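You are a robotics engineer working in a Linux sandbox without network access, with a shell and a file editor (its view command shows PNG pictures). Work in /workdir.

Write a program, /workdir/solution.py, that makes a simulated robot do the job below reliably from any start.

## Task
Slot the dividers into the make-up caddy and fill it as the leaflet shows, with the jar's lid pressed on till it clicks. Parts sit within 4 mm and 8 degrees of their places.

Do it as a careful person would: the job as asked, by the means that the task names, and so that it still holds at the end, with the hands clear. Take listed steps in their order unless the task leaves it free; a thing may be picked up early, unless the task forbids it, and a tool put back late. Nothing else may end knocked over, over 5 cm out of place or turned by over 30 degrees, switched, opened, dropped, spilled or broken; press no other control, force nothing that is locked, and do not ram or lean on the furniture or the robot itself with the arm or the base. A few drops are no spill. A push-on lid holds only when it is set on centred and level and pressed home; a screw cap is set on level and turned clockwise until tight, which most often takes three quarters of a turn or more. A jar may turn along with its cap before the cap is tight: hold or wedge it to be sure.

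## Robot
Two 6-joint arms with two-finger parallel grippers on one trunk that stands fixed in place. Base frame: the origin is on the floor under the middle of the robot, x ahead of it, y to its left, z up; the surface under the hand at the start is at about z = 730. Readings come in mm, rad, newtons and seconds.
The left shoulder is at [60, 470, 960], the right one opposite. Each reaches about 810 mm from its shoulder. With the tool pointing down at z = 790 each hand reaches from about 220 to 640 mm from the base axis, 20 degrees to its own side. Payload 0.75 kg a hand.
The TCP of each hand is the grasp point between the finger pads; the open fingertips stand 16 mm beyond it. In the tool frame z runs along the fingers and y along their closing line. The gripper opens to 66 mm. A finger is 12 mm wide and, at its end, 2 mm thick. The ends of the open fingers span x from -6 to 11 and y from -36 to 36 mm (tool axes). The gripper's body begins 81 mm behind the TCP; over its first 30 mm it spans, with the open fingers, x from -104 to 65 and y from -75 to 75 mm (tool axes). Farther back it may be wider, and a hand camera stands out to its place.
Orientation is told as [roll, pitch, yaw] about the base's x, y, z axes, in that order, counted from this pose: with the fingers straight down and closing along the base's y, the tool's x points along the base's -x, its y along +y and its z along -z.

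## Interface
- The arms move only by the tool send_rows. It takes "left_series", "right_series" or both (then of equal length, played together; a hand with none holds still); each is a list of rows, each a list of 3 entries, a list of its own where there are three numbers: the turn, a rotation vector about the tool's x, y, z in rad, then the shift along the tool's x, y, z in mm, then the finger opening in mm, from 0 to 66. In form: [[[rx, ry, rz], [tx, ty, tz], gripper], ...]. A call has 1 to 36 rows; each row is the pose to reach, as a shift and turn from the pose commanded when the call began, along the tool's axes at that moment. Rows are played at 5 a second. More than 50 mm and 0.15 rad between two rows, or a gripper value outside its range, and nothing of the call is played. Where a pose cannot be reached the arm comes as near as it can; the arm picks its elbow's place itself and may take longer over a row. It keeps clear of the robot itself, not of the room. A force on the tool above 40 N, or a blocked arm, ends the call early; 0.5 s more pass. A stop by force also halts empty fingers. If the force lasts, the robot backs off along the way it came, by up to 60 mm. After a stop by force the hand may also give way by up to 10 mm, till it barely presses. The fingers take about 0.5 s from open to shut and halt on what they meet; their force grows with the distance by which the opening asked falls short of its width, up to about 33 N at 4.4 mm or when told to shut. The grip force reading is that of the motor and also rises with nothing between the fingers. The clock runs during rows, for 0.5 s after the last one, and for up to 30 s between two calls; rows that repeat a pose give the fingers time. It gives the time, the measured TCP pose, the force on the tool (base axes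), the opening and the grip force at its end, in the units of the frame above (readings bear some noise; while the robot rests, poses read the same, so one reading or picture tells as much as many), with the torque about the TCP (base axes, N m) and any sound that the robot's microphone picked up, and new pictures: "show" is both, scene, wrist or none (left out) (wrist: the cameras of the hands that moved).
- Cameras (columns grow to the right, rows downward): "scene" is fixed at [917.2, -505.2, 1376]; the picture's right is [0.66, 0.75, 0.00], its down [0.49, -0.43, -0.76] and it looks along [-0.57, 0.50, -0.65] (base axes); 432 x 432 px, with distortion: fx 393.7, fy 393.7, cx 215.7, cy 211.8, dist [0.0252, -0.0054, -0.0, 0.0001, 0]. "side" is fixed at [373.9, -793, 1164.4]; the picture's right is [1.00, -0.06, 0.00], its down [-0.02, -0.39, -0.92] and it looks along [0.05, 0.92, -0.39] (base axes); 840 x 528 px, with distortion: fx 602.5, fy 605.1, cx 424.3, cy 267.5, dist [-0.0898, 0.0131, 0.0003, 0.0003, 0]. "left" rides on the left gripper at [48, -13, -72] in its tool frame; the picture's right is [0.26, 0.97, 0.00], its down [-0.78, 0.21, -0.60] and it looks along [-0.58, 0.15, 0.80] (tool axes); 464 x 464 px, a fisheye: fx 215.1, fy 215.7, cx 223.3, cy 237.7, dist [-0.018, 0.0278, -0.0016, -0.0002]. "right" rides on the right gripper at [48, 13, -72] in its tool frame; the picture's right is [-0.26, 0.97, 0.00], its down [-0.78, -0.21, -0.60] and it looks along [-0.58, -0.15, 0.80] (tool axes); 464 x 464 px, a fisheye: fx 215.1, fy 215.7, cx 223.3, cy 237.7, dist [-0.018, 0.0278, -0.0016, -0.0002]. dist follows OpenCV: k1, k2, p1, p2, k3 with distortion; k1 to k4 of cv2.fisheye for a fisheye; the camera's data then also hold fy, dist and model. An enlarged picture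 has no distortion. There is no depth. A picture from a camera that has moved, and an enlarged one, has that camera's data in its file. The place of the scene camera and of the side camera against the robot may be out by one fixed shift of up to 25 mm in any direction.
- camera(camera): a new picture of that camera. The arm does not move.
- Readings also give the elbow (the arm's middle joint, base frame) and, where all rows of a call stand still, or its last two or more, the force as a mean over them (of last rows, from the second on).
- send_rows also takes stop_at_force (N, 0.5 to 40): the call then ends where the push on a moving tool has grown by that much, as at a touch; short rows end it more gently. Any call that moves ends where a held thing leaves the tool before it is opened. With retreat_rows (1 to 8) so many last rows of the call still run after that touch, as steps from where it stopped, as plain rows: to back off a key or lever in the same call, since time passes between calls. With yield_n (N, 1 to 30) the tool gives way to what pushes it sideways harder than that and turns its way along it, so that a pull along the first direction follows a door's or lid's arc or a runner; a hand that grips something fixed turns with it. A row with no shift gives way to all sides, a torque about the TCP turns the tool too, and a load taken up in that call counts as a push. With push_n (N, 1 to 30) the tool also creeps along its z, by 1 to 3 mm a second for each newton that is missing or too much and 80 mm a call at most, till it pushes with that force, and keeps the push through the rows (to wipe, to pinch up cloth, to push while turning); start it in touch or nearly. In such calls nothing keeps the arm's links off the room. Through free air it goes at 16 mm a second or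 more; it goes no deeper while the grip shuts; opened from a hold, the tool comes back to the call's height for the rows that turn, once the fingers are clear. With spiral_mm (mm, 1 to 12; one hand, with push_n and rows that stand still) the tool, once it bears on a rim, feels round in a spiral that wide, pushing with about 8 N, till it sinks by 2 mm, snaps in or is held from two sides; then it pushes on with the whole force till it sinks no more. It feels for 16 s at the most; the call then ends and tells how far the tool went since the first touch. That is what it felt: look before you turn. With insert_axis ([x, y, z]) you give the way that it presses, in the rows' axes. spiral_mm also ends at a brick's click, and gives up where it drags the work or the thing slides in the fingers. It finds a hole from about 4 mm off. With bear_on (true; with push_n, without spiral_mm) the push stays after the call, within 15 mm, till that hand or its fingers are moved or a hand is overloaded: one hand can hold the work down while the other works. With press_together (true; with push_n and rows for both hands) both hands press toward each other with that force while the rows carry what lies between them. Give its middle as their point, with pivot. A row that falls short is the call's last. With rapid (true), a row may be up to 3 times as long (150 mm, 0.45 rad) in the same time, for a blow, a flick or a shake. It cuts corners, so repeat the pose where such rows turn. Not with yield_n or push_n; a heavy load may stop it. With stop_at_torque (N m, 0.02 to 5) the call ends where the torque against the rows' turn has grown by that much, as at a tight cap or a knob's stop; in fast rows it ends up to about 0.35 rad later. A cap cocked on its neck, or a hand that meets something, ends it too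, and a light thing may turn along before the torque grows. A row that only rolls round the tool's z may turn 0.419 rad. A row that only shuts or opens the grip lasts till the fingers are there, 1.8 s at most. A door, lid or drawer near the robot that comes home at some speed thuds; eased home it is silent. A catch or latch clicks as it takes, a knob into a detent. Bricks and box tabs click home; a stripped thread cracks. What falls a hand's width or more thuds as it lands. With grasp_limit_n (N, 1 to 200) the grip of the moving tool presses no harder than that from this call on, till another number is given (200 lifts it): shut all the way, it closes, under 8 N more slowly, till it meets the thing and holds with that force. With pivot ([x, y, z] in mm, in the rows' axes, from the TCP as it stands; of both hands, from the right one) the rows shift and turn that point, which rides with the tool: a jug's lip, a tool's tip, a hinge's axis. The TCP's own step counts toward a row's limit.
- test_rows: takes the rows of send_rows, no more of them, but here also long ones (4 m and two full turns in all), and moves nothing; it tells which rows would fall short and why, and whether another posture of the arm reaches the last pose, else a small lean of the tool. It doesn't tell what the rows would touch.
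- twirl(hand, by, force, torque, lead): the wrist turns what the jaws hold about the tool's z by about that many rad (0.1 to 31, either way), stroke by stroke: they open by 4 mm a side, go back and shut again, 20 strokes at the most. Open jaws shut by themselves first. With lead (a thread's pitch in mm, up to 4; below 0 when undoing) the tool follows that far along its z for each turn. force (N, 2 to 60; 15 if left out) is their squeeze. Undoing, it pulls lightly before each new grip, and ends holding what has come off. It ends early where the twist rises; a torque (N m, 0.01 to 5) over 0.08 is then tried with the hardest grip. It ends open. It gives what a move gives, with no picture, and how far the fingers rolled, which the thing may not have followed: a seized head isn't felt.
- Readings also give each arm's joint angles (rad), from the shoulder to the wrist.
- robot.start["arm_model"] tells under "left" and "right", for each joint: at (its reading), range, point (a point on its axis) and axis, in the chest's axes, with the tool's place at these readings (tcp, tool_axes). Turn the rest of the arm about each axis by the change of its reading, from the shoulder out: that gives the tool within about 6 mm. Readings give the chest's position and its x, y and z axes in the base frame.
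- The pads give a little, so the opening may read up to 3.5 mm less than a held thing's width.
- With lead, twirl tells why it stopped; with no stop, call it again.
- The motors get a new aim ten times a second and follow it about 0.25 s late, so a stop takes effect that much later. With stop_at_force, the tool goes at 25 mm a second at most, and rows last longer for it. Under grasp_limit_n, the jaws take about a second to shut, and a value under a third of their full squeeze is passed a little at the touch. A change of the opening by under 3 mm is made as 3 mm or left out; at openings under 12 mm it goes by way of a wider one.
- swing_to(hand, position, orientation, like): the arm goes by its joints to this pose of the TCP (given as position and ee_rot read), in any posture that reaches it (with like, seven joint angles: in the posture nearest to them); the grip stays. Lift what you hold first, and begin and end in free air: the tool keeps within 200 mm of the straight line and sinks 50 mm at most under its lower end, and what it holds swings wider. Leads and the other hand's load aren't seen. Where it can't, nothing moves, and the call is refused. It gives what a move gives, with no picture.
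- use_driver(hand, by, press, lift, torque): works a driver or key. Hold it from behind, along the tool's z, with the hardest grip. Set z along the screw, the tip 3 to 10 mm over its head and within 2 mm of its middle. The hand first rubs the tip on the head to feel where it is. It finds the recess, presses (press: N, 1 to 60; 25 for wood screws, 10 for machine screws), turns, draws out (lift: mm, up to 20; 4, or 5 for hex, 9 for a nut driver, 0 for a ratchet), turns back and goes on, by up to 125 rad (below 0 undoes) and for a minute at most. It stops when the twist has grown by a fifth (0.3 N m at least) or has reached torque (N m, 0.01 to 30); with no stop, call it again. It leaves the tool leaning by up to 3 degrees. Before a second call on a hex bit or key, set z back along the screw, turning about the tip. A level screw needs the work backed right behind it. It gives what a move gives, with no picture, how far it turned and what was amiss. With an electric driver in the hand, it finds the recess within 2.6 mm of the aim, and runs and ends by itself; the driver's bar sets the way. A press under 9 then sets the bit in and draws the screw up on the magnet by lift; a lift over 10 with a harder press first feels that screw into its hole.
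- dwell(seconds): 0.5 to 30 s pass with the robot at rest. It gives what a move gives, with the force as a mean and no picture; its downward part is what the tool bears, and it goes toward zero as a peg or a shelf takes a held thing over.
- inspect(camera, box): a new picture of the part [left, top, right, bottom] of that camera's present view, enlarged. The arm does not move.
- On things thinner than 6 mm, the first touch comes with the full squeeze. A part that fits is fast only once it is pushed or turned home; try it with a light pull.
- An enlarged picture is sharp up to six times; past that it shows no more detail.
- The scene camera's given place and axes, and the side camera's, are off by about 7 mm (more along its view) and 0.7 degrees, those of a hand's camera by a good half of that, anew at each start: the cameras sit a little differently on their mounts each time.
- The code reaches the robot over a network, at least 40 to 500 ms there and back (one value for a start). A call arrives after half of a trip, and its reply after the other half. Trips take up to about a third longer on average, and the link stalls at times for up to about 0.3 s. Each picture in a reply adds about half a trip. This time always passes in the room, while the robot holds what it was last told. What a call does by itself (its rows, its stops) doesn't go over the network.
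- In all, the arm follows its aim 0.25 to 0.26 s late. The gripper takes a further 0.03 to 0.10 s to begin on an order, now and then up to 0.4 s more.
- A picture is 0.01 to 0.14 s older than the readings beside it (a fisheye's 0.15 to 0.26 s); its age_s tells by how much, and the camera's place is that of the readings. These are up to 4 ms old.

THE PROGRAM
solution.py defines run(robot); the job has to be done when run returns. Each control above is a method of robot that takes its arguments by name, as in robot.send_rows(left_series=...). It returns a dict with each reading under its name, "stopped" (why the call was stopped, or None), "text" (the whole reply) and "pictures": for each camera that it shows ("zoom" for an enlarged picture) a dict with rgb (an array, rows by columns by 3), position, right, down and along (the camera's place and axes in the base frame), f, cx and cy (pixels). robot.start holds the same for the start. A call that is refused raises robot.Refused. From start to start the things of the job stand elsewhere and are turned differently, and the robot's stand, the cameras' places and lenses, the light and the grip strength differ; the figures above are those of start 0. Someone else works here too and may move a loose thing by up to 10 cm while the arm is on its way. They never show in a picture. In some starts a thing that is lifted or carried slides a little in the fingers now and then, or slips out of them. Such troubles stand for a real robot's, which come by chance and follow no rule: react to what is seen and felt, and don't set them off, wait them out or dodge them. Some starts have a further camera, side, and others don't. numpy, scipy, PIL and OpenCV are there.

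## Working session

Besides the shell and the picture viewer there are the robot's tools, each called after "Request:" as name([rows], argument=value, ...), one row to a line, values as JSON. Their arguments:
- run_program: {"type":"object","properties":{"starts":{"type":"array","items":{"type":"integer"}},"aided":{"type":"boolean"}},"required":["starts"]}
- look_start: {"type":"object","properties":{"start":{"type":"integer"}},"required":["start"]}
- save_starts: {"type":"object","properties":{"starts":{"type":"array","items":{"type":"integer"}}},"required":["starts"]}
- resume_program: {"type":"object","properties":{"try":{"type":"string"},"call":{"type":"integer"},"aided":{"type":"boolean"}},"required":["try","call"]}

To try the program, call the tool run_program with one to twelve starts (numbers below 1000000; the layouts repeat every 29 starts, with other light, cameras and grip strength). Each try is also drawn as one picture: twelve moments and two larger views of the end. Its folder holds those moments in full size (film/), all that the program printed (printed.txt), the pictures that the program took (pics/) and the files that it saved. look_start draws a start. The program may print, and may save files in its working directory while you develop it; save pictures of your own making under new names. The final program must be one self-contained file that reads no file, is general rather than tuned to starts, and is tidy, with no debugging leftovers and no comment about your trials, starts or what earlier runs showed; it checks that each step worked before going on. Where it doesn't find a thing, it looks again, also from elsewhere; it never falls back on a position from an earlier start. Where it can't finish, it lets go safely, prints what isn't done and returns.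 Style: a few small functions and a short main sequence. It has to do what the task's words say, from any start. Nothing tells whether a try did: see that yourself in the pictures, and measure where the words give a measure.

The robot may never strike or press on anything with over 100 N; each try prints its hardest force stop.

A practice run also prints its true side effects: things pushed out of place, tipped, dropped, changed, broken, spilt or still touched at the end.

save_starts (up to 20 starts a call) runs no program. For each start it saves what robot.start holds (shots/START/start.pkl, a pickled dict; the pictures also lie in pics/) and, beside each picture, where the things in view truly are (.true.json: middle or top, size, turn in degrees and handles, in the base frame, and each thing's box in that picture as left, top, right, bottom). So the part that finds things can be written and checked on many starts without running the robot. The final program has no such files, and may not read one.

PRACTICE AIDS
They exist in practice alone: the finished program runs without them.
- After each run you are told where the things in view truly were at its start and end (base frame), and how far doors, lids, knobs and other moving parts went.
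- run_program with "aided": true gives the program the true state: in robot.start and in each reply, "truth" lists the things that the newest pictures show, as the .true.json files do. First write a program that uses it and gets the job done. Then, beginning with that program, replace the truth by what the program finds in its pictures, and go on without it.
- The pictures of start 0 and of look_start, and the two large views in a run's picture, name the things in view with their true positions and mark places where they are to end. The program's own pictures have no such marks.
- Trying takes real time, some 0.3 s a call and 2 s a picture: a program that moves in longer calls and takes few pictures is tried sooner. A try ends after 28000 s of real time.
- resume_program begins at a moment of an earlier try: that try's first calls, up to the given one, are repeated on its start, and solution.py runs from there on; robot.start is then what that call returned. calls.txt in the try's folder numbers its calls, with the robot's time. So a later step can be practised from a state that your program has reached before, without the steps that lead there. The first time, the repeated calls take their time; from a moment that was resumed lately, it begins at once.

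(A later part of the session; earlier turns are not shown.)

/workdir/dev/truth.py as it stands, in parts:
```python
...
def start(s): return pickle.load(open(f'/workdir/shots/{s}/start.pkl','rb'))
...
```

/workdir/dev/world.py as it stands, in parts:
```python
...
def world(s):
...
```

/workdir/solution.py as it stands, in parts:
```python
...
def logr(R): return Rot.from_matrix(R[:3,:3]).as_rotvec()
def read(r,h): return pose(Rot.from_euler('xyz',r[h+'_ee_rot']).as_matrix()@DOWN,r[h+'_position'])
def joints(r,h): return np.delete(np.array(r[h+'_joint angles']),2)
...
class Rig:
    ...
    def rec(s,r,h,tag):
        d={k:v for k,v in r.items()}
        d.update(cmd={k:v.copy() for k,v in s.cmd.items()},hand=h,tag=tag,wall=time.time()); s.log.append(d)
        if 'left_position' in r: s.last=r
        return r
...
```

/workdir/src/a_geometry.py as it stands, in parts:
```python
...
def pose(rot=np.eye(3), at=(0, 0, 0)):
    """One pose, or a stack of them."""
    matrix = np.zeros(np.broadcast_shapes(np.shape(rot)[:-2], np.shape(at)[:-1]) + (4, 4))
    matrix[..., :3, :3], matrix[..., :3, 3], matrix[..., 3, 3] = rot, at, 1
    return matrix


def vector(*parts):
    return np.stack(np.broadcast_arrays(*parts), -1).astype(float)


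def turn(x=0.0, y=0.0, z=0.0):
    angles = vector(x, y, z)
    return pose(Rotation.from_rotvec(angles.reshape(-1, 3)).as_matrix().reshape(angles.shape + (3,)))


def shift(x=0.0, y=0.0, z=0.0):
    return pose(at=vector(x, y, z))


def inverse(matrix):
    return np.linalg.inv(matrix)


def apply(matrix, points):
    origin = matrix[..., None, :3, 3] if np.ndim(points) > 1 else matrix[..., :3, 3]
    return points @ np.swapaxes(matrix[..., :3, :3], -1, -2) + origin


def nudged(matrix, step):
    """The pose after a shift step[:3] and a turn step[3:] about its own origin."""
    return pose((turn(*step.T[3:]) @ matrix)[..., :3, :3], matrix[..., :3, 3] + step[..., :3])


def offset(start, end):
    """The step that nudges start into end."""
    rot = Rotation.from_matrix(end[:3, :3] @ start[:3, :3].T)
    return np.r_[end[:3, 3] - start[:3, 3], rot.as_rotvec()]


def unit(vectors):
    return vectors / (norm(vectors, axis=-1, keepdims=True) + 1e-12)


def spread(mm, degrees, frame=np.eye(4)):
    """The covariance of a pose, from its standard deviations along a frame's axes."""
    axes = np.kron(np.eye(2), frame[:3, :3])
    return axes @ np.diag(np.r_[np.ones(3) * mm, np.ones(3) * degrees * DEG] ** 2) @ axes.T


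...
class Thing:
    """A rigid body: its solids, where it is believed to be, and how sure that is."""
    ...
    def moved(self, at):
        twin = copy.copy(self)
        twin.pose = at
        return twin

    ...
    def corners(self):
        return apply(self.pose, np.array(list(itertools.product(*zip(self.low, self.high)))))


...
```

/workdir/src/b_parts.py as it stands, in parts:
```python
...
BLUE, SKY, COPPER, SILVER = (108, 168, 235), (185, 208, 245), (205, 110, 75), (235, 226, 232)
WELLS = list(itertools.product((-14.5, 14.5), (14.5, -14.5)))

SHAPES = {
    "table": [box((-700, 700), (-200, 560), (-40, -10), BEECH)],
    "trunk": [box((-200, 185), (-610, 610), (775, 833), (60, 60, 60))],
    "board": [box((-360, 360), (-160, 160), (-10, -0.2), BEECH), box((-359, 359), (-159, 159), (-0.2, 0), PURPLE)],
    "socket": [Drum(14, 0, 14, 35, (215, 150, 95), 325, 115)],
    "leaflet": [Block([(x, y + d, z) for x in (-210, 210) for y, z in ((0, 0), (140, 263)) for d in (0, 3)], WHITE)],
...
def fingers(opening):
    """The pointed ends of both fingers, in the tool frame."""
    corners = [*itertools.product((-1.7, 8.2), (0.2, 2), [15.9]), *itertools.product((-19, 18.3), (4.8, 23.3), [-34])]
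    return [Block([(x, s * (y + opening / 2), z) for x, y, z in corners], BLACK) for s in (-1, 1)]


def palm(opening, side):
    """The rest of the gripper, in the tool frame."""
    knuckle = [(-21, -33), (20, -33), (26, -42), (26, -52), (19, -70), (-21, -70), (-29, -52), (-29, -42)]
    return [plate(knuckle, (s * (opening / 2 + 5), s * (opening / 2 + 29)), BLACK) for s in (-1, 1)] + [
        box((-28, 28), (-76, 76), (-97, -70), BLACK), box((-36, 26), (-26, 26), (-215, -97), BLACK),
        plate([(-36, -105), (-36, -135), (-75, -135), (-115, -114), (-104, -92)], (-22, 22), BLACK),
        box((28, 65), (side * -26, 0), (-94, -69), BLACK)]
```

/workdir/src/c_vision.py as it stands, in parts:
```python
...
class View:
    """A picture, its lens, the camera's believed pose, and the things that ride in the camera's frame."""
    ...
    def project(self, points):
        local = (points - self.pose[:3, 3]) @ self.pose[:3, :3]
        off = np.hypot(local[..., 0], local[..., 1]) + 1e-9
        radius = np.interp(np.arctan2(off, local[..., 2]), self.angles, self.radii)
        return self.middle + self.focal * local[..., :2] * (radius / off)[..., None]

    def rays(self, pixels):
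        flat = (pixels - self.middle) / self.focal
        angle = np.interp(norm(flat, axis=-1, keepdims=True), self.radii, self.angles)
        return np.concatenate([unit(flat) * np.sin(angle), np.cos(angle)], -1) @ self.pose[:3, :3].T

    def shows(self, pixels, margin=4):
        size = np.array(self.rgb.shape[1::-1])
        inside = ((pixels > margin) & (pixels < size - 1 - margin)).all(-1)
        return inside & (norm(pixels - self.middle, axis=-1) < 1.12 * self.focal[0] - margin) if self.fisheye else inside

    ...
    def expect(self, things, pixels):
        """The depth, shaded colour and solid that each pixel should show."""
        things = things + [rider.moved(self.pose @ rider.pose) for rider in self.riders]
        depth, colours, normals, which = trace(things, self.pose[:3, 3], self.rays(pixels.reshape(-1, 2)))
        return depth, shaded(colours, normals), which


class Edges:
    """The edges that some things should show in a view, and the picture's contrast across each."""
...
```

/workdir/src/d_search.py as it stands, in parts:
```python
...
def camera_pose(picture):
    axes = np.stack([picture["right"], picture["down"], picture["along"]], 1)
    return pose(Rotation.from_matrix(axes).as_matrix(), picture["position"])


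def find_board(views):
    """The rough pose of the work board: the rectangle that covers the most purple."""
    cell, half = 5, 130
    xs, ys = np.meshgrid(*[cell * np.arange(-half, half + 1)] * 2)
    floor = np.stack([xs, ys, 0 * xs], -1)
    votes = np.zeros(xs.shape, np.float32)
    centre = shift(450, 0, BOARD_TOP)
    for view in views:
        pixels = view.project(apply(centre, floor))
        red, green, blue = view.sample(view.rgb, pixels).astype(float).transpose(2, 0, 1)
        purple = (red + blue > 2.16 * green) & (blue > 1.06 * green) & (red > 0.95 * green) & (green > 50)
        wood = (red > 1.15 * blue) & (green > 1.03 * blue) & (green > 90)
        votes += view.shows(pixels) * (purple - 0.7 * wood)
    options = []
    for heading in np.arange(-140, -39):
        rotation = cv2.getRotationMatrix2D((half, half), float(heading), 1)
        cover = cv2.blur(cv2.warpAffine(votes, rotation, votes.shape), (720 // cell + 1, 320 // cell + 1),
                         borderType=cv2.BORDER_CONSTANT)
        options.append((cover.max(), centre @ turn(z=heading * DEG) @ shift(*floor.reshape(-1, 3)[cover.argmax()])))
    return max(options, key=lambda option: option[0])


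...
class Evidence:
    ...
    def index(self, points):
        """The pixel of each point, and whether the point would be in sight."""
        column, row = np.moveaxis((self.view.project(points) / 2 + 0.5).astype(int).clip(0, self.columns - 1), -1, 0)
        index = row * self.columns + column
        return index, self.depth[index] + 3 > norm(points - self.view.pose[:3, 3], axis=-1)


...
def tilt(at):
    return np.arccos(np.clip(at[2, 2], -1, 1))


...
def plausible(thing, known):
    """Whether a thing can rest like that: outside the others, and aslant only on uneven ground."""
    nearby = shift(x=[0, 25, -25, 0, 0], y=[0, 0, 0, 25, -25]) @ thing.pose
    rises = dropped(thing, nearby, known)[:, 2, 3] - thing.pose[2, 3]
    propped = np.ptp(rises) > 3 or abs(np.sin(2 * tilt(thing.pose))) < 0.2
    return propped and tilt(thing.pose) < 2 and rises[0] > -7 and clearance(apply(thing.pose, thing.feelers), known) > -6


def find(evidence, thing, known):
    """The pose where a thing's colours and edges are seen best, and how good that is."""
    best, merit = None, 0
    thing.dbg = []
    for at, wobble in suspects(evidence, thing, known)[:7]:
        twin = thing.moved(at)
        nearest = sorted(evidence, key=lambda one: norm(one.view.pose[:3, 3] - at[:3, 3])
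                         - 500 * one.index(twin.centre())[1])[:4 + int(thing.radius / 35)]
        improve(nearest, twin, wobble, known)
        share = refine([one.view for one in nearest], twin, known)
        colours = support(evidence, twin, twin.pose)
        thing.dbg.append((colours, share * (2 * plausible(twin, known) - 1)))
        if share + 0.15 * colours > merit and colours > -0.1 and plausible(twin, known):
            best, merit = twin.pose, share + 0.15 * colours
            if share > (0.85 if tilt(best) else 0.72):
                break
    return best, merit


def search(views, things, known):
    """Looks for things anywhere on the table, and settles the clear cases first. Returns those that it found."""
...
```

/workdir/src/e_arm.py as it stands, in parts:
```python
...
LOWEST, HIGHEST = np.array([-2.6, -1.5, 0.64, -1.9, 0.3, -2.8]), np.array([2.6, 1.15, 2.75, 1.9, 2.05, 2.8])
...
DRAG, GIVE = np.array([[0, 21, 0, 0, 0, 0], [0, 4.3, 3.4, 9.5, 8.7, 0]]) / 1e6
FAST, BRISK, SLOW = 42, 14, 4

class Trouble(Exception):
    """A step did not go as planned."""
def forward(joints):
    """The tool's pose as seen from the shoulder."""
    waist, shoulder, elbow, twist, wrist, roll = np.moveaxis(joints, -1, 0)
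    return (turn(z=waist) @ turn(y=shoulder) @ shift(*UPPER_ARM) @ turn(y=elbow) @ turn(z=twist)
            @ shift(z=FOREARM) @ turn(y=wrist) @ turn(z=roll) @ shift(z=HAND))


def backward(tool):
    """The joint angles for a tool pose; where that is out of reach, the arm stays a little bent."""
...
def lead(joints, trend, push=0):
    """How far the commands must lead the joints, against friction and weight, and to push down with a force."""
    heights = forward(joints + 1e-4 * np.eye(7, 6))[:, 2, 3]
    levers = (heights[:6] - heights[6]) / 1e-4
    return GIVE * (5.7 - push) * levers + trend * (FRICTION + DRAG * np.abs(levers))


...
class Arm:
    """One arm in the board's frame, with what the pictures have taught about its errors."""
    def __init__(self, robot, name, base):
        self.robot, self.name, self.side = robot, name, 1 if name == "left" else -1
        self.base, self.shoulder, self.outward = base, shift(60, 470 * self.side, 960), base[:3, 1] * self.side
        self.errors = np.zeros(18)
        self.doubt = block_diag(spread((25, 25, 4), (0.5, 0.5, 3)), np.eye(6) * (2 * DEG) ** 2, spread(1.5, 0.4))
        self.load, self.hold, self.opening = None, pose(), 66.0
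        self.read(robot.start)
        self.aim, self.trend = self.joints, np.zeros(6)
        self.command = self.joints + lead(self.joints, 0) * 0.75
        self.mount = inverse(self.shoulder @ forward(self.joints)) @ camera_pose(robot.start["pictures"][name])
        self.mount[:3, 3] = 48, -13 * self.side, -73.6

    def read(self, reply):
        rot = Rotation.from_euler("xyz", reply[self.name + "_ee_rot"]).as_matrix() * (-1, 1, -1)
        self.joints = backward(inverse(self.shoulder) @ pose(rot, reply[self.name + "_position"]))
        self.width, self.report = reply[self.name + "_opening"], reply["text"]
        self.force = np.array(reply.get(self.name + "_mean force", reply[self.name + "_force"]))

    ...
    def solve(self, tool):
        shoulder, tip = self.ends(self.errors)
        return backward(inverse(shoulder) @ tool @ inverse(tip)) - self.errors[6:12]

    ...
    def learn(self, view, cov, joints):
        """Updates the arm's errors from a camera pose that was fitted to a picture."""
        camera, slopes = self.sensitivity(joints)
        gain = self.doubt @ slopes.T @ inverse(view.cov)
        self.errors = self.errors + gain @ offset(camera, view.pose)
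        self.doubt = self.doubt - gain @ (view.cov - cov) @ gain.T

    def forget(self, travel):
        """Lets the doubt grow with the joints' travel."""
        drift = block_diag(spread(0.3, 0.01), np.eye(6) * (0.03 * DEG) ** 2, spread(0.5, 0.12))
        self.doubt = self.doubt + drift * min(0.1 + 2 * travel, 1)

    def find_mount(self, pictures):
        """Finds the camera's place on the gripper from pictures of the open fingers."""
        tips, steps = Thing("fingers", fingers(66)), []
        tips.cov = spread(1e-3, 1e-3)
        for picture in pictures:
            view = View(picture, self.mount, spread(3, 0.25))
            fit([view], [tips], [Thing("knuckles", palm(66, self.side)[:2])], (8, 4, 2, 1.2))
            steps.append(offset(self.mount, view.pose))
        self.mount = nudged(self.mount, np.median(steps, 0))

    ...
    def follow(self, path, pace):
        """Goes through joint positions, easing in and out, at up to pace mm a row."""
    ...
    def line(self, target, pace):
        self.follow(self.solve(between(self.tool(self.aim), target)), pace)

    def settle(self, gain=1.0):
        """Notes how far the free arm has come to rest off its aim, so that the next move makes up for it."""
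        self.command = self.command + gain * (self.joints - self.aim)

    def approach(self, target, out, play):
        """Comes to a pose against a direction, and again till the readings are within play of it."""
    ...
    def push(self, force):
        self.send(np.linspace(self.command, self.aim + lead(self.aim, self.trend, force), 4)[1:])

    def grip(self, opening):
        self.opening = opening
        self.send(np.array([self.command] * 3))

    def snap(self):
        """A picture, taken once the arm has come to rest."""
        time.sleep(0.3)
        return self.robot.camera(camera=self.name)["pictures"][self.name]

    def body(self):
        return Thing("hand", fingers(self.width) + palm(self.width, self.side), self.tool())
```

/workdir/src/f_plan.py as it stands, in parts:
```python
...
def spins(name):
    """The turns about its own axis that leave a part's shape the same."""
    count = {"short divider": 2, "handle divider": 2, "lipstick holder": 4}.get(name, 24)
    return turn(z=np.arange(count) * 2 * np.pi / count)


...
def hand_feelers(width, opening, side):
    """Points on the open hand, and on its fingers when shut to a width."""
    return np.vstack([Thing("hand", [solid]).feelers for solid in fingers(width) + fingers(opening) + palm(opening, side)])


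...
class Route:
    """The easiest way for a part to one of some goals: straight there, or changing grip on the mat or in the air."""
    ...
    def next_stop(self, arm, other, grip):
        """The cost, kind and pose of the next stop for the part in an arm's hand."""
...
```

```bash
cd /workdir && df -h . | tail -1 && python - <<'E'
s=open('/workdir/src/e_arm.py').read()
s=s.replace("self.base, self.shoulder, self.outward = base, shift(60, 470 * self.side, 960), base[:3, 1] * self.side","self.base, self.shoulder = base, shift(60, 470 * self.side, 960)")
s=s.replace("self.load, self.hold, self.opening = None, pose(), 66.0","self.load, self.grip, self.hold, self.opening = None, None, pose(), 66")
s=s.replace('''    def read(self, reply):''','''    @property
    def outward(self):
        return self.base[:3, 1] * self.side

    def read(self, reply):''')
s=s.replace('''    def grip(self, opening):''','''    def set_jaws(self, opening):''')
a=s.index("    def snap(self):"); b=s.index("    def body(self)")
s=s[:a]+'''    def snap(self):
        """A picture, taken once the arm has come to rest."""
        time.sleep(0.3)
        return self.robot.camera(camera=self.name)["pictures"][self.name]

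    def over(self, point):
        """The joint angles that hold the tool straight down at a point, or as near to it as the arm reaches."""
        x, y, _ = point - apply(self.base, self.shoulder[:3, 3])
        return self.solve(shift(*point) @ turn(z=(np.arctan2(y, x) + np.pi / 2) / 2) @ turn(y=np.pi))

'''+s[b:]
open('/workdir/src/e_arm.py','w').write(s)
E
cat > src/g_bench.py <<'E'


# ---------------------------------------------------------------- the work bench

LOOKOUTS = np.array([(300, -50, 270), (330, 130, 240), (120, 120, 240), (100, -50, 240)])
RACKED = [("short divider", shift(-218) @ turn(z=np.pi / 2)), ("short divider", shift(-268) @ turn(z=np.pi / 2)),
          ("handle divider", shift(-318) @ turn(z=np.pi / 2)), ("blusher brush", shift(325, 115))]
LOOSE = ["toner bottle", "brush stand", "jar lid", "lipstick holder", "cotton pad jar", "cold cream jar",
         "cologne bottle"] + ["gold lipstick"] * 4


def leeway(thing):
    """How far a resting thing may lie from where it was last seen."""
    if tilt(thing.pose) > 4 * DEG:
        return spread((1.5, 1.5, 0.5), 1.5)
    size = {"board": 0.01, "socket": 0.01, "tray": 0.1}.get(thing.name, 1.5)
    return spread((size, size, 0.03), (0.03, 0.03, size / 2))


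class Bench:
    """Both arms and all that stands on the table, in the board's frame."""

    def __init__(self, robot):
        pictures = list(robot.start["pictures"].values())
        base = inverse(find_board(pictures))
        self.arms = [Arm(robot, name, base) for name in ("left", "right")]
        self.table, self.trunk, self.leaflet, self.board, socket, self.tray = (
            Thing(name, SHAPES[name]) for name in ("table", "trunk", "leaflet", "board", "socket", "tray"))
        self.trunk.pose, self.tray.pose = base, shift(y=45)
        self.lost = [self.leaflet] + [Thing(name, SHAPES[name]) for name in LOOSE]
        self.parts = [Thing(name, SHAPES[name], at) for name, at in RACKED] + self.lost[1:]
        self.scenery, self.fixtures = [self.table, self.trunk, self.leaflet], [self.board, socket, self.tray]
        shots = [(arm, robot.start["pictures"][arm.name], arm.joints) for arm in self.arms] + self.tour()
        self.trunk.pose = inverse(find_board(pictures + [picture for _, picture, _ in shots]))
        for arm in self.arms:
            arm.base = self.trunk.pose
            arm.find_mount([picture for taker, picture, _ in shots if taker is arm])
        for arm, picture, joints in shots:
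            arm.doubt = arm.doubt + FIRST_DOUBT / 10
            self.register(arm, picture, joints, (14, 8, 4, 2, 1.2))
        self.survey(shots)

    def known(self, things):
        return [thing for thing in things if thing not in self.lost]

    def obstacles(self, *leave_out):
        return [thing for thing in self.known(self.scenery + self.fixtures + self.parts) if thing not in leave_out]

    def other(self, arm):
        return self.arms[arm is self.arms[0]]

    def register(self, arm, picture, joints, blurs):
        """Fits a picture's camera and the things that it shows. Returns the view and how well each thing matched."""
        view = arm.view(picture, joints)
        things = [thing for thing in self.known(self.fixtures + self.parts) if thing is not arm.load]
        before = [thing.pose for thing in things]
        for thing in things:
            thing.cov = spread(3, 1) if thing is self.other(arm).load else leeway(thing)
        matches = fit([view], things, self.known(self.scenery) + [self.other(arm).body()], blurs)
        for thing, at in zip(things, before):
            if matches[thing].share < 0.5 or matches[thing].count < 20:
                thing.pose = at
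        arm.learn(view, matches[view].cov, joints)
        view.cov = 4 * matches[view].cov
        return view, matches

    def tour(self):
        """Pictures from above the whole table, each time from somewhat different places."""
        shots = []
        for arm in self.arms:
            self.park(self.other(arm))
            for point in LOOKOUTS * (-arm.side, 1, 1) + DICE.uniform(-25, 25, (4, 3)) * (1, 1, 0):
                self.travel(arm, arm.over(point))
                shots.append((arm, arm.snap(), arm.joints))
        self.park(arm)
        return shots

    def survey(self, shots=None):
        """Checks that all parts are where they were, and looks for those that are not, in up to three tours."""
        views = []
        for _ in range(3):
            for arm, picture, joints in shots or self.tour():
                arm.forget(1)
                views.append(self.register(arm, picture, joints, (4, 2, 1.2))[0])
            for part in self.known(self.parts):
                if not any(arm.load is part for arm in self.arms) and not shown(views, part, self.obstacles(part)):
                    self.lost.append(part)
            for thing in search(views, self.lost, self.obstacles()) if self.lost else ():
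                self.lost.remove(thing)
            if not self.lost:
                return
            shots = None

    def look(self, arm, close_up=None):
        """Brings the beliefs up to date with a picture, and an enlarged one of some points. Returns the matches."""
        view, matches = self.register(arm, arm.snap(), arm.joints, (7, 3, 1.2))
        if arm.load:
            matches[arm.load] = self.find_hold(arm, view)
        if close_up is not None:
            pixels = view.project(close_up)
            half = np.clip(np.ptp(pixels, axis=0).max() / 2 + 25, 70, 130)
            middle = ((pixels.min(0) + pixels.max(0)) / 2).clip(half, len(view.rgb) - half)
            reply = arm.robot.inspect(camera=arm.name, box=np.r_[middle - half, middle + half].astype(int).tolist())
            arm.forget(0)
            view, _ = self.register(arm, reply["pictures"]["zoom"], arm.joints, (4, 2, 1.2))
            if arm.load:
                self.find_hold(arm, view)
        return matches

    def find_hold(self, arm, view):
        """Finds how a part lies in the fingers."""
        part, tool = arm.load, view.pose @ inverse(arm.mount)
        view.cov, view.riders = spread(1e-3, 1e-4), view.riders[:1]
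        best = None
        for slide in [np.zeros(6), *DICE.normal(size=(12, 6)) * (4, 0, 5, 0, 0.2, 0)]:
            part.pose = tool @ nudged(shift(*PADS), slide) @ shift(*-PADS) @ arm.hold
            part.cov = spread((2, 0.7, 2), (0.7, 3, 0.7), tool)
            match = fit([view], [part], self.obstacles(part) + [self.other(arm).body()], (8, 4, 2, 1.2))[part]
            if best is None or match.share > best[0].share + 0.05 and match.count > 25:
                best = match, part.pose
            if best[0].share > 0.62:
                break
        match, part.pose = best
        arm.hold = inverse(tool) @ part.pose
        return match

    def clearance(self, arm, tools):
        """How clear a hand and its load are of everything else at some tool poses."""
        points = hand_feelers(arm.grip.width if arm.load else arm.opening, arm.grip.opening if arm.load else arm.opening, arm.side)
        if arm.load:
            points = np.vstack([points, apply(arm.hold, arm.load.feelers)])
        return clearance(apply(tools, points), self.obstacles(arm.load) + [self.other(arm).body()], 35.0)

    def travel(self, arm, goal):
        """Goes to some joint angles, on a way that is high enough to keep clear of everything."""
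        ends, options = arm.tool(np.array([arm.aim, goal])), []
        for level in range(60, 341, 40):
            stops = [arm.aim, *arm.solve(shift(z=(level - ends[:, 2, 3]).clip(0)) @ ends).clip(LOWEST, HIGHEST), goal]
            path = np.vstack([np.linspace(a, b, int(14 * np.abs(b - a).max()) + 2)[1:] for a, b in zip(stops, stops[1:])])
            options.append((((35 - self.clearance(arm, arm.tool(path))) ** 3).sum() + 2 * level, path))
        arm.follow(min(options, key=lambda option: option[0])[1], FAST)
        arm.settle()

    def park(self, arm):
        home = arm.over(apply(arm.base, (300, 450 * arm.side, 1030)))
        if norm(home - arm.aim) > 0.3:
            self.travel(arm, home)

    def standoff(self, arm, tool, out):
        """The nearest pose along a way out at which the hand and its load are well clear."""
        tools = shift(*np.outer(out, np.arange(20, 141, 10))) @ tool
        return tools[np.r_[self.clearance(arm, tools[:-1]) > 16, True].argmax()]
E
cat > src/h_skills.py <<'E'


# ---------------------------------------------------------------- skills

Step = namedtuple("Step", "part base seat depth play force")


def misfit(part, goal):
    """How far a part is from a pose: the largest shift of a corner, at the best of its spins."""
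    if len(spins(part.name)) > 4:
        ends = np.outer((0, part.high[2]), UP)
        return norm(apply(part.pose, ends) - apply(goal, ends), axis=1).max()
    return norm(part.corners() - part.moved(goal @ spins(part.name)).corners(), axis=2).max(1).min()


def past_fingers(tool, out):
    """The direction nearest to a way out in which open fingers slide past what is between them."""
    return unit(out - tool[:3, 1] * (out @ tool[:3, 1]))


def let_go(bench, arm, out):
    arm.load.pose, arm.load = arm.tool() @ arm.hold, None
    arm.set_jaws(arm.grip.opening)
    arm.line(bench.standoff(arm, arm.tool(), past_fingers(arm.tool(), out)), BRISK)


def sight(bench, arm, part):
    if bench.look(arm)[part].share < 0.5:
        raise Trouble(f"the {part.name} is not where it was")


def take(bench, route, giver=None):
    """Takes a part from where it rests, or out of a giver's hand. Returns the arm that holds it."""
    part = route.part
    cost, arm, grip, grasp, out = route.grasp(giver)
    if cost == np.inf:
        raise Trouble(f"no hand can get at the {part.name}")
    if not giver:
        bench.park(bench.other(arm))
    arm.grip, arm.opening, out = grip, grip.opening, past_fingers(part.pose @ grasp, out)
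    bench.travel(arm, arm.solve(bench.standoff(arm, part.pose @ grasp, out)))
    sight(bench, arm, part)
    arm.approach(shift(*-10 * out) @ bench.standoff(arm, part.pose @ grasp, out), out, 2)
    arm.line(part.pose @ grasp, BRISK)
    sight(bench, arm, part)
    if norm(offset(arm.tool(), part.pose @ grasp)[:3]) > 2:
        arm.settle(0.7)
        arm.approach(part.pose @ grasp, out, 1.5)
    hold = inverse(arm.tool()) @ part.pose
    arm.set_jaws(0)
    if not -4.5 < arm.width - grip.width < 3:
        raise Trouble(f"the fingers shut to {arm.width} mm on the {part.name}")
    arm.load, arm.hold = part, shift(y=-apply(hold, (grip.x, 0, grip.z))[1]) @ hold
    if giver:
        let_go(bench, giver, giver.outward)
        bench.park(giver)
    else:
        arm.line(bench.standoff(arm, arm.tool(), UP), BRISK)
    bench.look(arm)
    return arm


def put(bench, arm, step):
    """Lowers a held part into its seat, and tries afresh if it catches on the rim."""
    part = arm.load

    def tool(height):
        return shift(z=height) @ step.base.pose @ step.seat @ inverse(arm.hold)

    bench.travel(arm, arm.solve(bench.standoff(arm, tool(step.depth), UP)))
    bench.look(arm)
    arm.line(tool(step.depth + 12), BRISK)
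    for _ in range(8):
        arm.approach(tool(step.depth + 3), UP, 2)
        bench.look(arm, part.moved(arm.tool() @ arm.hold).corners() if step.play < 1 else None)
        if misfit(part, tool(step.depth + 3) @ arm.hold) > step.play:
            arm.approach(tool(step.depth + 3), UP, step.play)
        if sink(bench, arm, step, tool):
            let_go(bench, arm, UP)
            bench.look(arm)
            return
        arm.line(tool(step.depth + 10), BRISK)
    raise Trouble(f"the {part.name} does not go into its place")


def sink(bench, arm, step, tool):
    if step.depth > 12:
        arm.line(tool(step.depth - 6), SLOW)
        if arm.tool()[2, 3] > tool(step.depth - 3)[2, 3]:
            return False
        bench.look(arm)
        if misfit(arm.load, tool(step.depth - 6) @ arm.hold) > 3.5 + step.play:
            return False
    arm.line(tool(-1), 2 * SLOW)
    for force in range(4, step.force + 1, 4):
        if "click" in arm.report or step.force < 20 and arm.tool()[2, 3] < tool(1)[2, 3]:
            break
        arm.push(force)
    bench.look(arm)
    arm.push(0)
    return True


def move(bench, step):
    """Brings a part to its seat, by way of the mat or the other hand where need be."""
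    part = step.part
    route = Route(bench.arms, part, [step.base.pose @ step.seat], bench.obstacles(part))
    arm = take(bench, route)
    for _ in range(5):
        cost, kind, at = route.next_stop(arm, bench.other(arm), arm.grip)
        if cost == np.inf:
            break
        if kind == "goal":
            return put(bench, arm, step._replace(seat=inverse(step.base.pose) @ at))
        if kind == "spot":
            put(bench, arm, Step(part, bench.board, at, 0, 3, 0))
        else:
            bench.travel(arm, arm.solve(at @ inverse(arm.hold)))
            bench.look(arm)
        arm = take(bench, route, arm if arm.load else None)
    raise Trouble(f"no way was found for the {part.name}")
E
cat > src/i_main.py <<'E'


# ---------------------------------------------------------------- the job

def leaflet_steps(bench):
    first, second, handle, brush, toner, stand, lid, holder, jar, cream, cologne, *lipsticks = bench.parts

    def cell(part, column, row):
        return Step(part, bench.tray, shift(76 * column, 35.5 * row, 6), 36, 1.2, 0)

    return [Step(first, bench.tray, shift(38, 0, 6) @ turn(z=np.pi / 2), 26, 0.7, 12),
            Step(second, bench.tray, shift(-38, 0, 6) @ turn(z=np.pi / 2), 26, 0.7, 12),
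            Step(handle, bench.tray, shift(0, 0, 6), 36, 0.7, 12),
            cell(stand, -1, 1), cell(jar, 1, 1), cell(toner, 0, 1),
            Step(lid, jar, shift(z=52), 6, 0.7, 32), Step(brush, stand, shift(z=10), 46, 0.8, 0),
            cell(holder, -1, -1), cell(cream, 1, -1), cell(cologne, 0, -1)] + [
        Step(lipstick, holder, shift(x, y, 10), 42, 0.5, 0) for lipstick, (x, y) in zip(lipsticks, WELLS)]


def run(robot):
    bench = Bench(robot)
    for step in leaflet_steps(bench):
        move(bench, step)
E
python - <<'E'
s=open('/workdir/src/b_parts.py').read()
s=s.replace("WELLS = list(itertools.product((-14.5, 14.5), (14.5, -14.5)))","WELLS = [(14.5, 14.5), (-14.5, 14.5), (14.5, -14.5), (-14.5, -14.5)]")
open('/workdir/src/b_parts.py','w').write(s)
s=open('/workdir/src/d_search.py').read()
s=s.replace("def find_board(views):","def find_board(pictures):").replace('''    for view in views:
        pixels = view.project(apply(centre, floor))''','''    for picture in pictures:
        view = View(picture, camera_pose(picture), None)
        pixels = view.project(apply(centre, floor))''').replace("return max(options, key=lambda option: option[0])\n","return max(options, key=lambda option: option[0])[1]\n")
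s=s.replace("    thing.dbg = []\n","").replace("        thing.dbg.append((colours, share * (2 * plausible(twin, known) - 1)))\n","")
s+='''

def shown(views, thing, known):
    """Whether the views agree that a thing is where it is believed to be."""
    twin = thing.moved(thing.pose)
    twin.cov = spread(0.5, 0.5)
    match = fit(views, [twin], known, (1.5,))[twin]
    return match.share > 0.5 or match.count < 15
'''
open('/workdir/src/d_search.py','w').write(s)
s=open('/workdir/src/e_arm.py').read()
s=s.replace('''        self.errors = np.zeros(18)
        self.doubt = block_diag(spread((25, 25, 4), (0.5, 0.5, 3)), np.eye(6) * (2 * DEG) ** 2, spread(1.5, 0.4))
''','''        self.errors, self.doubt = np.zeros(18), FIRST_DOUBT
''').replace("FAST, BRISK","FIRST_DOUBT = block_diag(spread((25, 25, 4), (0.5, 0.5, 3)), np.eye(6) * (2 * DEG) ** 2, spread(1.5, 0.4))\nFAST, BRISK")
open('/workdir/src/e_arm.py','w').write(s)
E
grep -n "dist" start0/pics/000_right.json | head -3; cat start0/pics/000_scene.json | head -c 600
```

```text
/dev/vda        252G  2.0G   80G   3% /
1:{"position": [374.0, -240.9, 1094.3], "right": [0.2559, 0.9667, -0.0083], "down": [0.7812, -0.2018, 0.5907], "along": [0.5694, -0.1576, -0.8068], "f": 215.1, "cx": 223.3, "cy": 237.7, "fy": 215.7, "dist": [-0.018, 0.0278, -0.0016, -0.0002], "model": "fisheye", "age_s": 0.187}
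{"position": [917.2, -505.2, 1376.0], "right": [0.6624, 0.7491, 0.0], "down": [0.4856, -0.4294, -0.7614], "along": [-0.5704, 0.5044, -0.6482], "f": 393.7, "cx": 215.7, "cy": 211.8, "fy": 393.7, "dist": [0.0252, -0.0054, -0.0, 0.0001, 0], "model": "radial", "age_s": 0.042}
```

```bash
cd /workdir && cat > dev/z_dev.py <<'E'


# ================= development harness =================
import pickle, os, traceback
cv2.setNumThreads(1)
np.set_printoptions(precision=1, suppress=True, linewidth=220)
class Dev: calls=0; log=None; rec=None; t=0; pics=0; truth=None; overlay=True; bench=None
def say(*a): print(f'[{Dev.calls} {Dev.t:.0f}s c{time.process_time():.0f}]',*a,file=Dev.log,flush=True)
def short(t): return t.name.replace('cotton ','').replace('cold ','').replace('lipstick holder','holder').replace('brush stand','stand').replace('jar lid','lid').split()[0][:5]
def six(o): return f'{o[:3]}{o[3:]/DEG}'
class Recorder:
    def __init__(s,robot):
        s.robot=robot; s.start=robot.start; s.Refused=robot.Refused; s.keep('start',{},robot.start)
    def keep(s,name,kw,r):
        Dev.t=r.get('time_s',Dev.t); Dev.truth=r.get('truth',Dev.truth)
        if Dev.rec:
            d=dict(r); d['pictures']={k:{**{a:b for a,b in p.items() if a!='rgb'},'png':cv2.imencode('.png',p['rgb'])[1]} for k,p in r.get('pictures',{}).items()}
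            pickle.dump((name,kw,d),Dev.rec); Dev.rec.flush()
    def __getattr__(s,name):
        def call(**kw):
            r=getattr(s.robot,name)(**kw); Dev.calls+=1; s.keep(name,kw,r); return r
        return call
def wrap(owner,name,after=None,before=None):
    f=owner[name] if isinstance(owner,dict) else getattr(owner,name)
    def g(*a,**k):
        pre=before(*a,**k) if before else None
        r=f(*a,**k)
        if after: after(r,pre,*a,**k)
        return r
    owner.__setitem__(name,g) if isinstance(owner,dict) else setattr(owner,name,g)
def overlay(view,things,others,tag):
    if not Dev.overlay: return
    k=2 if view.fisheye else 1; im=cv2.resize(view.rgb,None,fx=k,fy=k,interpolation=cv2.INTER_CUBIC)
    e=Edges(view,things,others,3); p,m,w=e.match(things,0.9)
    for u,ww in zip(e.pixels,w): cv2.circle(im,tuple((((u+.5)*k-.5)*16).round().astype(int).tolist()),20,(0,255,0) if ww>0.12 else (255,0,0),-1,cv2.LINE_AA,4)
    os.makedirs('ov',exist_ok=True); cv2.imwrite(f'ov/{Dev.calls}{tag}.jpg',im[...,::-1])
def _sent(r,pre,arm,commands):
    extra=[l for l in arm.report.split('\n') if not l.startswith(('time_s','left_','right_','chest','left joints','right joints'))]
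    say(f'   {arm.name[0]} {len(commands)}r at',arm.tool()[:3,3],'off',six(offset(arm.tool(arm.aim),arm.tool())),'F',arm.force,'w',arm.width,*extra)
wrap(Arm,'send',_sent)
def _reg(r,pre,b,arm,picture,joints,blurs):
    v,m=r; cam,poses=pre
    say(f'  look {arm.name[0]}{"" if v.fisheye else " zoom"} {m[v].share:.2f}/{m[v].count}',six(offset(cam,v.pose)),' '.join(f'{short(t)} {m[t].share:.2f}/{m[t].count}'+(str(offset(poses[t],t.pose)[:3]) if norm(offset(poses[t],t.pose)[:3])>.7 else '') for t in m if t is not v and m[t].count>15 and (m[t].share<.65 or norm(offset(poses[t],t.pose)[:3])>.7)))
    if not arm.load and joints is arm.joints: overlay(v,[t for t in m if t is not v],b.known(b.scenery),'')
wrap(Bench,'register',_reg,lambda b,arm,p,j,bl:(arm.tool(j)@arm.mount,{t:t.pose for t in b.fixtures+b.parts}))
def _hold(m,pre,b,arm,v):
    say(f'  hold {m.share:.2f}/{m.count}',six(offset(pre,arm.hold)),'part at',arm.load.pose[:3,3],'tilt',arm.load.pose[:2,2]/DEG,'yaw %.1f'%(np.arctan2(arm.load.pose[1,0],arm.load.pose[0,0])/DEG))
    overlay(v,b.known(b.fixtures+b.parts),b.known(b.scenery),'')
wrap(Bench,'find_hold',_hold,lambda b,arm,v:arm.hold)
wrap(Bench,'survey',lambda r,pre,b,*a:say('SURVEY lost',[t.name for t in b.lost],' '.join(f'{short(t)}{t.pose[:3,3].round().astype(int)}'+(f't{tilt(t.pose)/DEG:.0f}' if tilt(t.pose)>.03 else '') for t in b.parts+[b.leaflet])))
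wrap(Route,'grasp',lambda r,pre,R,*a:say(f' grasp {R.part.name} cost {r[0]:.1f}',r[1].name,r[2],'lean %.0f'%np.degrees(np.arctan2(-r[3][2,0],-r[3][2,2]))))
wrap(Route,'next_stop',lambda r,pre,R,*a:say(f' next {r[1]} cost {r[0]:.1f}',r[2][:3,3]))
class Saver(pickle.Pickler):
    def persistent_id(s,o): return 'ROBOT' if isinstance(o,Recorder) else o.__name__ if isinstance(o,type) and globals().get(o.__name__) is o else None
def _move(b,step):
    Dev.bench=b; say('MOVE',step.part.name)
    with open(f'state{Dev.calls}.pkl','wb') as f: Saver(f).dump(b)
wrap(globals(),'move',lambda r,pre,b,step:say('DONE',step.part.name,'misfit %.1f'%misfit(step.part,step.base.pose@step.seat),(inverse(step.base.pose)@step.part.pose)[:3,3]),_move)
def load_state(path,robot):
    class Loader(pickle.Unpickler):
        def persistent_load(s,n): return robot if n=='ROBOT' else globals()[n]
    b=Loader(open(path,'rb')).load()
    for t in b.scenery+b.fixtures+b.parts: at=t.pose; t.__dict__.clear() if False else None; t.__dict__.pop('skin',0); t.__dict__.pop('feelers',0); t.__init__(t.name,SHAPES[t.name],at)
    return b
real_run=run
def run(robot,record=True):
    Dev.log=Dev.log or open('log.txt','w'); Dev.rec=open('rec.pkl','wb') if record else None
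    robot=Recorder(robot)
    if RESUME:
        def init(b,robot): b.__dict__.update(load_state(RESUME,robot).__dict__)
        Bench.__init__=init; Dev.calls=int(RESUME.split('state')[-1][:-4])
    try: real_run(robot)
    except Exception: say(traceback.format_exc()); print(traceback.format_exc()[-600:])
    print(f'calls {Dev.calls} t {Dev.t:.0f} cpu {time.process_time():.0f}')
E
cat > dev/build.sh <<'E'
#!/bin/bash
# build.sh            -> final file;  build.sh dev [state.pkl] [extra.py] -> with harness
cd /workdir
if [ "$1" = dev ]; then
  ( echo "import os; os.environ['OPENBLAS_NUM_THREADS']='1'"; cat src/*.py; echo "RESUME='${2:+/workdir/runs/$2}'"; cat dev/z_dev.py $3 ) > solution.py
else cat src/*.py > solution.py; fi
python -m py_compile solution.py && rm -rf __pycache__
E
chmod +x dev/build.sh
cat > dev/fake.py <<'E'
"""kinematic stand-in for the robot with rendered pictures: python fake.py START"""
from world import *
import io
RESUME=''
exec(open('/workdir/dev/z_dev.py').read())
class Fake:
    class Refused(Exception): pass
    def __init__(s,n):
        s.Bi,s.fixed,s.parts=world(n); s.s0=truth.start(n); s.start=s.s0; s.t=0; s.rng=np.random.default_rng(n)
        s.arms={h:Arm(s,h,s.Bi) for h in ('left','right')}
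        for a in s.arms.values(): a.errors[6:12]=s.rng.normal(0,.015,6); a.cmd=forward(a.command); a.width=66
        s.start=s.reply(); s.start['pictures']={'scene':s.s0['pictures']['scene'],**{h:s.render(h) for h in s.arms}}
    def reply(s):
        r=dict(stopped=None,text='',time_s=s.t,pictures={})
        for h,a in s.arms.items():
            T=a.shoulder@forward(a.joints); r[h+'_position']=T[:3,3]; r[h+'_ee_rot']=Rotation.from_matrix(T[:3,:3]*(-1,1,-1)).as_euler('xyz'); r[h+'_opening']=a.width; r[h+'_force']=[0,0,0]
            if a.load and a.load.name=='jar lid' and a.load.pose[2,3]<60 and abs(a.load.pose[0,3]-76)<9: r['text']='sound: a click'
        return r
    def render(s,h,box=None):
        a=s.arms[h]; p=dict(s.s0['pictures'][h]); C=a.shoulder@forward(a.joints)@a.mount
        p.update(position=C[:3,3],right=C[:3,0],down=C[:3,1],along=C[:3,2])
        if box:
            r=View(p,pose(),None).rays(np.reshape(box,(2,2))*1.); u=r[:,:2]/r[:,2:]; f=464/np.ptp(u,axis=0).max(); p.update(f=f,fy=f,cx=-f*u[0,0],cy=-f*u[0,1],model='pin')
        v=View(p,a.tool()@a.mount,None); px=vector(*np.meshgrid(np.arange(464),np.arange(464)))
        d,c,_=v.expect(s.fixed+s.parts+[Thing('j',fingers(a.width)+palm(a.width,a.side)[:2],a.tool())]+[b.body() for b in s.arms.values() if b is not a],px)
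        p['rgb']=cv2.GaussianBlur(c.reshape(464,464,3),(0,0),.7).clip(0,255).astype(np.uint8); return p
    def camera(s,camera): return dict(pictures={camera:s.render(camera)})
    def inspect(s,camera,box): return dict(pictures={'zoom':s.render(camera,box)})
    def send_rows(s,**kw):
        (k,rows),=kw.items(); a=s.arms[k.split('_')[0]]; C=a.cmd; assert len(rows)<=36
        for w,t,g in rows:
            T=C@pose(Rotation.from_rotvec(w).as_matrix(),t); o=offset(a.cmd,T); assert norm(o[:3])<=50 and norm(o[3:])<=.15,o; a.cmd=T
            q=backward(T); a.joints=np.clip(a.joints,q-lead(q,1),q-lead(q,-1))
            if a.load and not all(b.load is a.load for b in s.arms.values()): a.load.pose=a.tool()@a.hold
            pts=apply(a.tool(),hand_feelers(round(a.width),round(a.width),a.side))
            if a.load: pts=np.vstack([pts,apply(a.load.pose,a.load.feelers)])
            for t in s.fixed+s.parts+[b.body() for b in s.arms.values() if b is not a]:
                if t is not a.load and not (a.load and (a.load.name,t.name) in (('gold lipstick','lipstick holder'),('blusher brush','brush stand'),('jar lid','cotton pad jar'))) and clearance(pts,[t])<-3.5: say('!!HIT',t.name,clearance(pts,[t]).round(1))
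        if g==0 and not a.load:
            p=min(s.parts,key=lambda p:clearance(apply(a.tool(),PADS[None]),[p])); a.load=p; a.hold=inverse(a.tool())@p.pose
            z=apply(inverse(a.hold),PADS)[2]; a.width=min(GRIPS[p.name],key=lambda g:abs(g.z-z)).width-1
        elif g>0: a.load=None; a.width=g
        s.t+=.2*len(rows)+.7; return s.reply()
n=int(sys.argv[1]); os.makedirs(f'/tmp/fake{n}',exist_ok=True); os.chdir(f'/tmp/fake{n}'); time.sleep=lambda s:None
run(Fake(n),False)
E
cd dev; time python fake.py 1; grep -v "^\[[0-9a-z ]*\]   " /tmp/fake1/log.txt | head -70
```

```text
calls 353 t 570 cpu 109
[19 34s c15] SURVEY lost [] short[-218    0    0] short[-268    0    0] handl[-318    0    0] blush[324 115   0] toner[170   4   0] stand[-193  125    0] lid[275  10   0] holde[-193 -138    0] pad[220 -99   0] cream[ 143 -133    0] colog[387 115 -10] gold[-170   17    0] gold[  51 -132    0] gold[127 -67   0] gold[-109  -57    0] leafl[  0 260 -10]
[19 34s c16]  grasp short divider cost 2.0 left Grip(x=-16, z=22, width=5, opening=20) lean 16
[27 46s c17]  next goal cost 0.7 [38. 45.  6.]
[41 64s c21]  grasp short divider cost 1.9 left Grip(x=-16, z=22, width=5, opening=20) lean 0
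[49 78s c23]  next goal cost 0.7 [-38.  45.   6.]
[63 95s c26]  grasp handle divider cost 1.3 left Grip(x=0, z=87, width=6, opening=24) lean 16
[71 106s c28]  next goal cost 0.6 [ 0. 45.  6.]
[86 128s c33]  grasp brush stand cost 1.6 left Grip(x=0, z=45, width=56, opening=66) lean 16
[94 141s c34]  next goal cost 1.0 [-76.   80.5   6. ]
[107 160s c38]  grasp cotton pad jar cost 1.8 right Grip(x=0, z=44, width=54, opening=66) lean 24
[117 183s c40]  next goal cost 1.3 [76.  80.5  6. ]
[130 202s c44]  grasp toner bottle cost 1.2 right Grip(x=0, z=106, width=26, opening=42) lean 32
[138 213s c46]  next goal cost 0.8 [-0.  80.4  6. ]
[151 233s c50]  grasp jar lid cost 1.2 right Grip(x=0, z=22, width=18, opening=34) lean 24
[159 247s c51]  next goal cost 0.7 [75.9 80.4 57. ]
[171 264s c55]  grasp blusher brush cost 2.6 right Grip(x=0, z=86, width=12, opening=40) lean 48
[177 275s c57] !!HIT socket -8.1
[177 275s c57] !!HIT socket -8.1
[177 275s c57] !!HIT socket -8.1
[177 275s c57] !!HIT socket -8.9
[177 275s c57] !!HIT socket -10.5
[179 278s c57]  next goal cost 1.6 [-75.9  80.3  15.1]
[194 301s c61]  grasp lipstick holder cost 2.2 left Grip(x=0, z=44, width=58, opening=66) lean 8
[203 322s c63]  next goal cost 1.5 [-76.    9.4   6.1]
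[217 345s c68]  grasp cold cream jar cost 1.3 right Grip(x=0, z=46, width=55, opening=66) lean 16
[227 368s c70]  next goal cost 0.8 [76.   9.4  6. ]
[241 392s c74]  grasp cologne bottle cost 1.2 right Grip(x=0, z=70, width=26, opening=40) lean 32
[249 405s c76]  next goal cost 0.7 [0.  9.4 6.1]
[262 426s c81]  grasp gold lipstick cost 1.2 left Grip(x=0, z=59, width=20, opening=30) lean 24
[271 445s c83]  next goal cost 0.6 [-61.6  -5.1  15.1]
[286 467s c88]  grasp gold lipstick cost 1.4 left Grip(x=0, z=59, width=20, opening=30) lean 16
[295 484s c90]  next goal cost 0.7 [-61.4  23.9  15.1]
[309 506s c95]  grasp gold lipstick cost 1.5 left Grip(x=0, z=59, width=20, opening=30) lean 24
[317 519s c97]  next goal cost 0.7 [-90.3  -5.1  15.1]
[331 537s c102]  grasp gold lipstick cost 4.3 left Grip(x=0, z=59, width=20, opening=30) lean 0
[339 551s c105]  next goal cost 3.2 [-90.3  23.9  15.1]
real	1m49.737s
user	1m42.236s
sys	0m7.011s
```

```bash
cd /workdir && python - <<'E'
s=open('/workdir/src/h_skills.py').read()
s=s.replace('''            return put(bench, arm, step._replace(seat=inverse(step.base.pose) @ at))''','''            arm.hold = arm.hold @ inverse(at) @ route.goals[0]
            return put(bench, arm, step)''')
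open('/workdir/src/h_skills.py','w').write(s)
E
dev/build.sh dev
```

```text
(no output)
```

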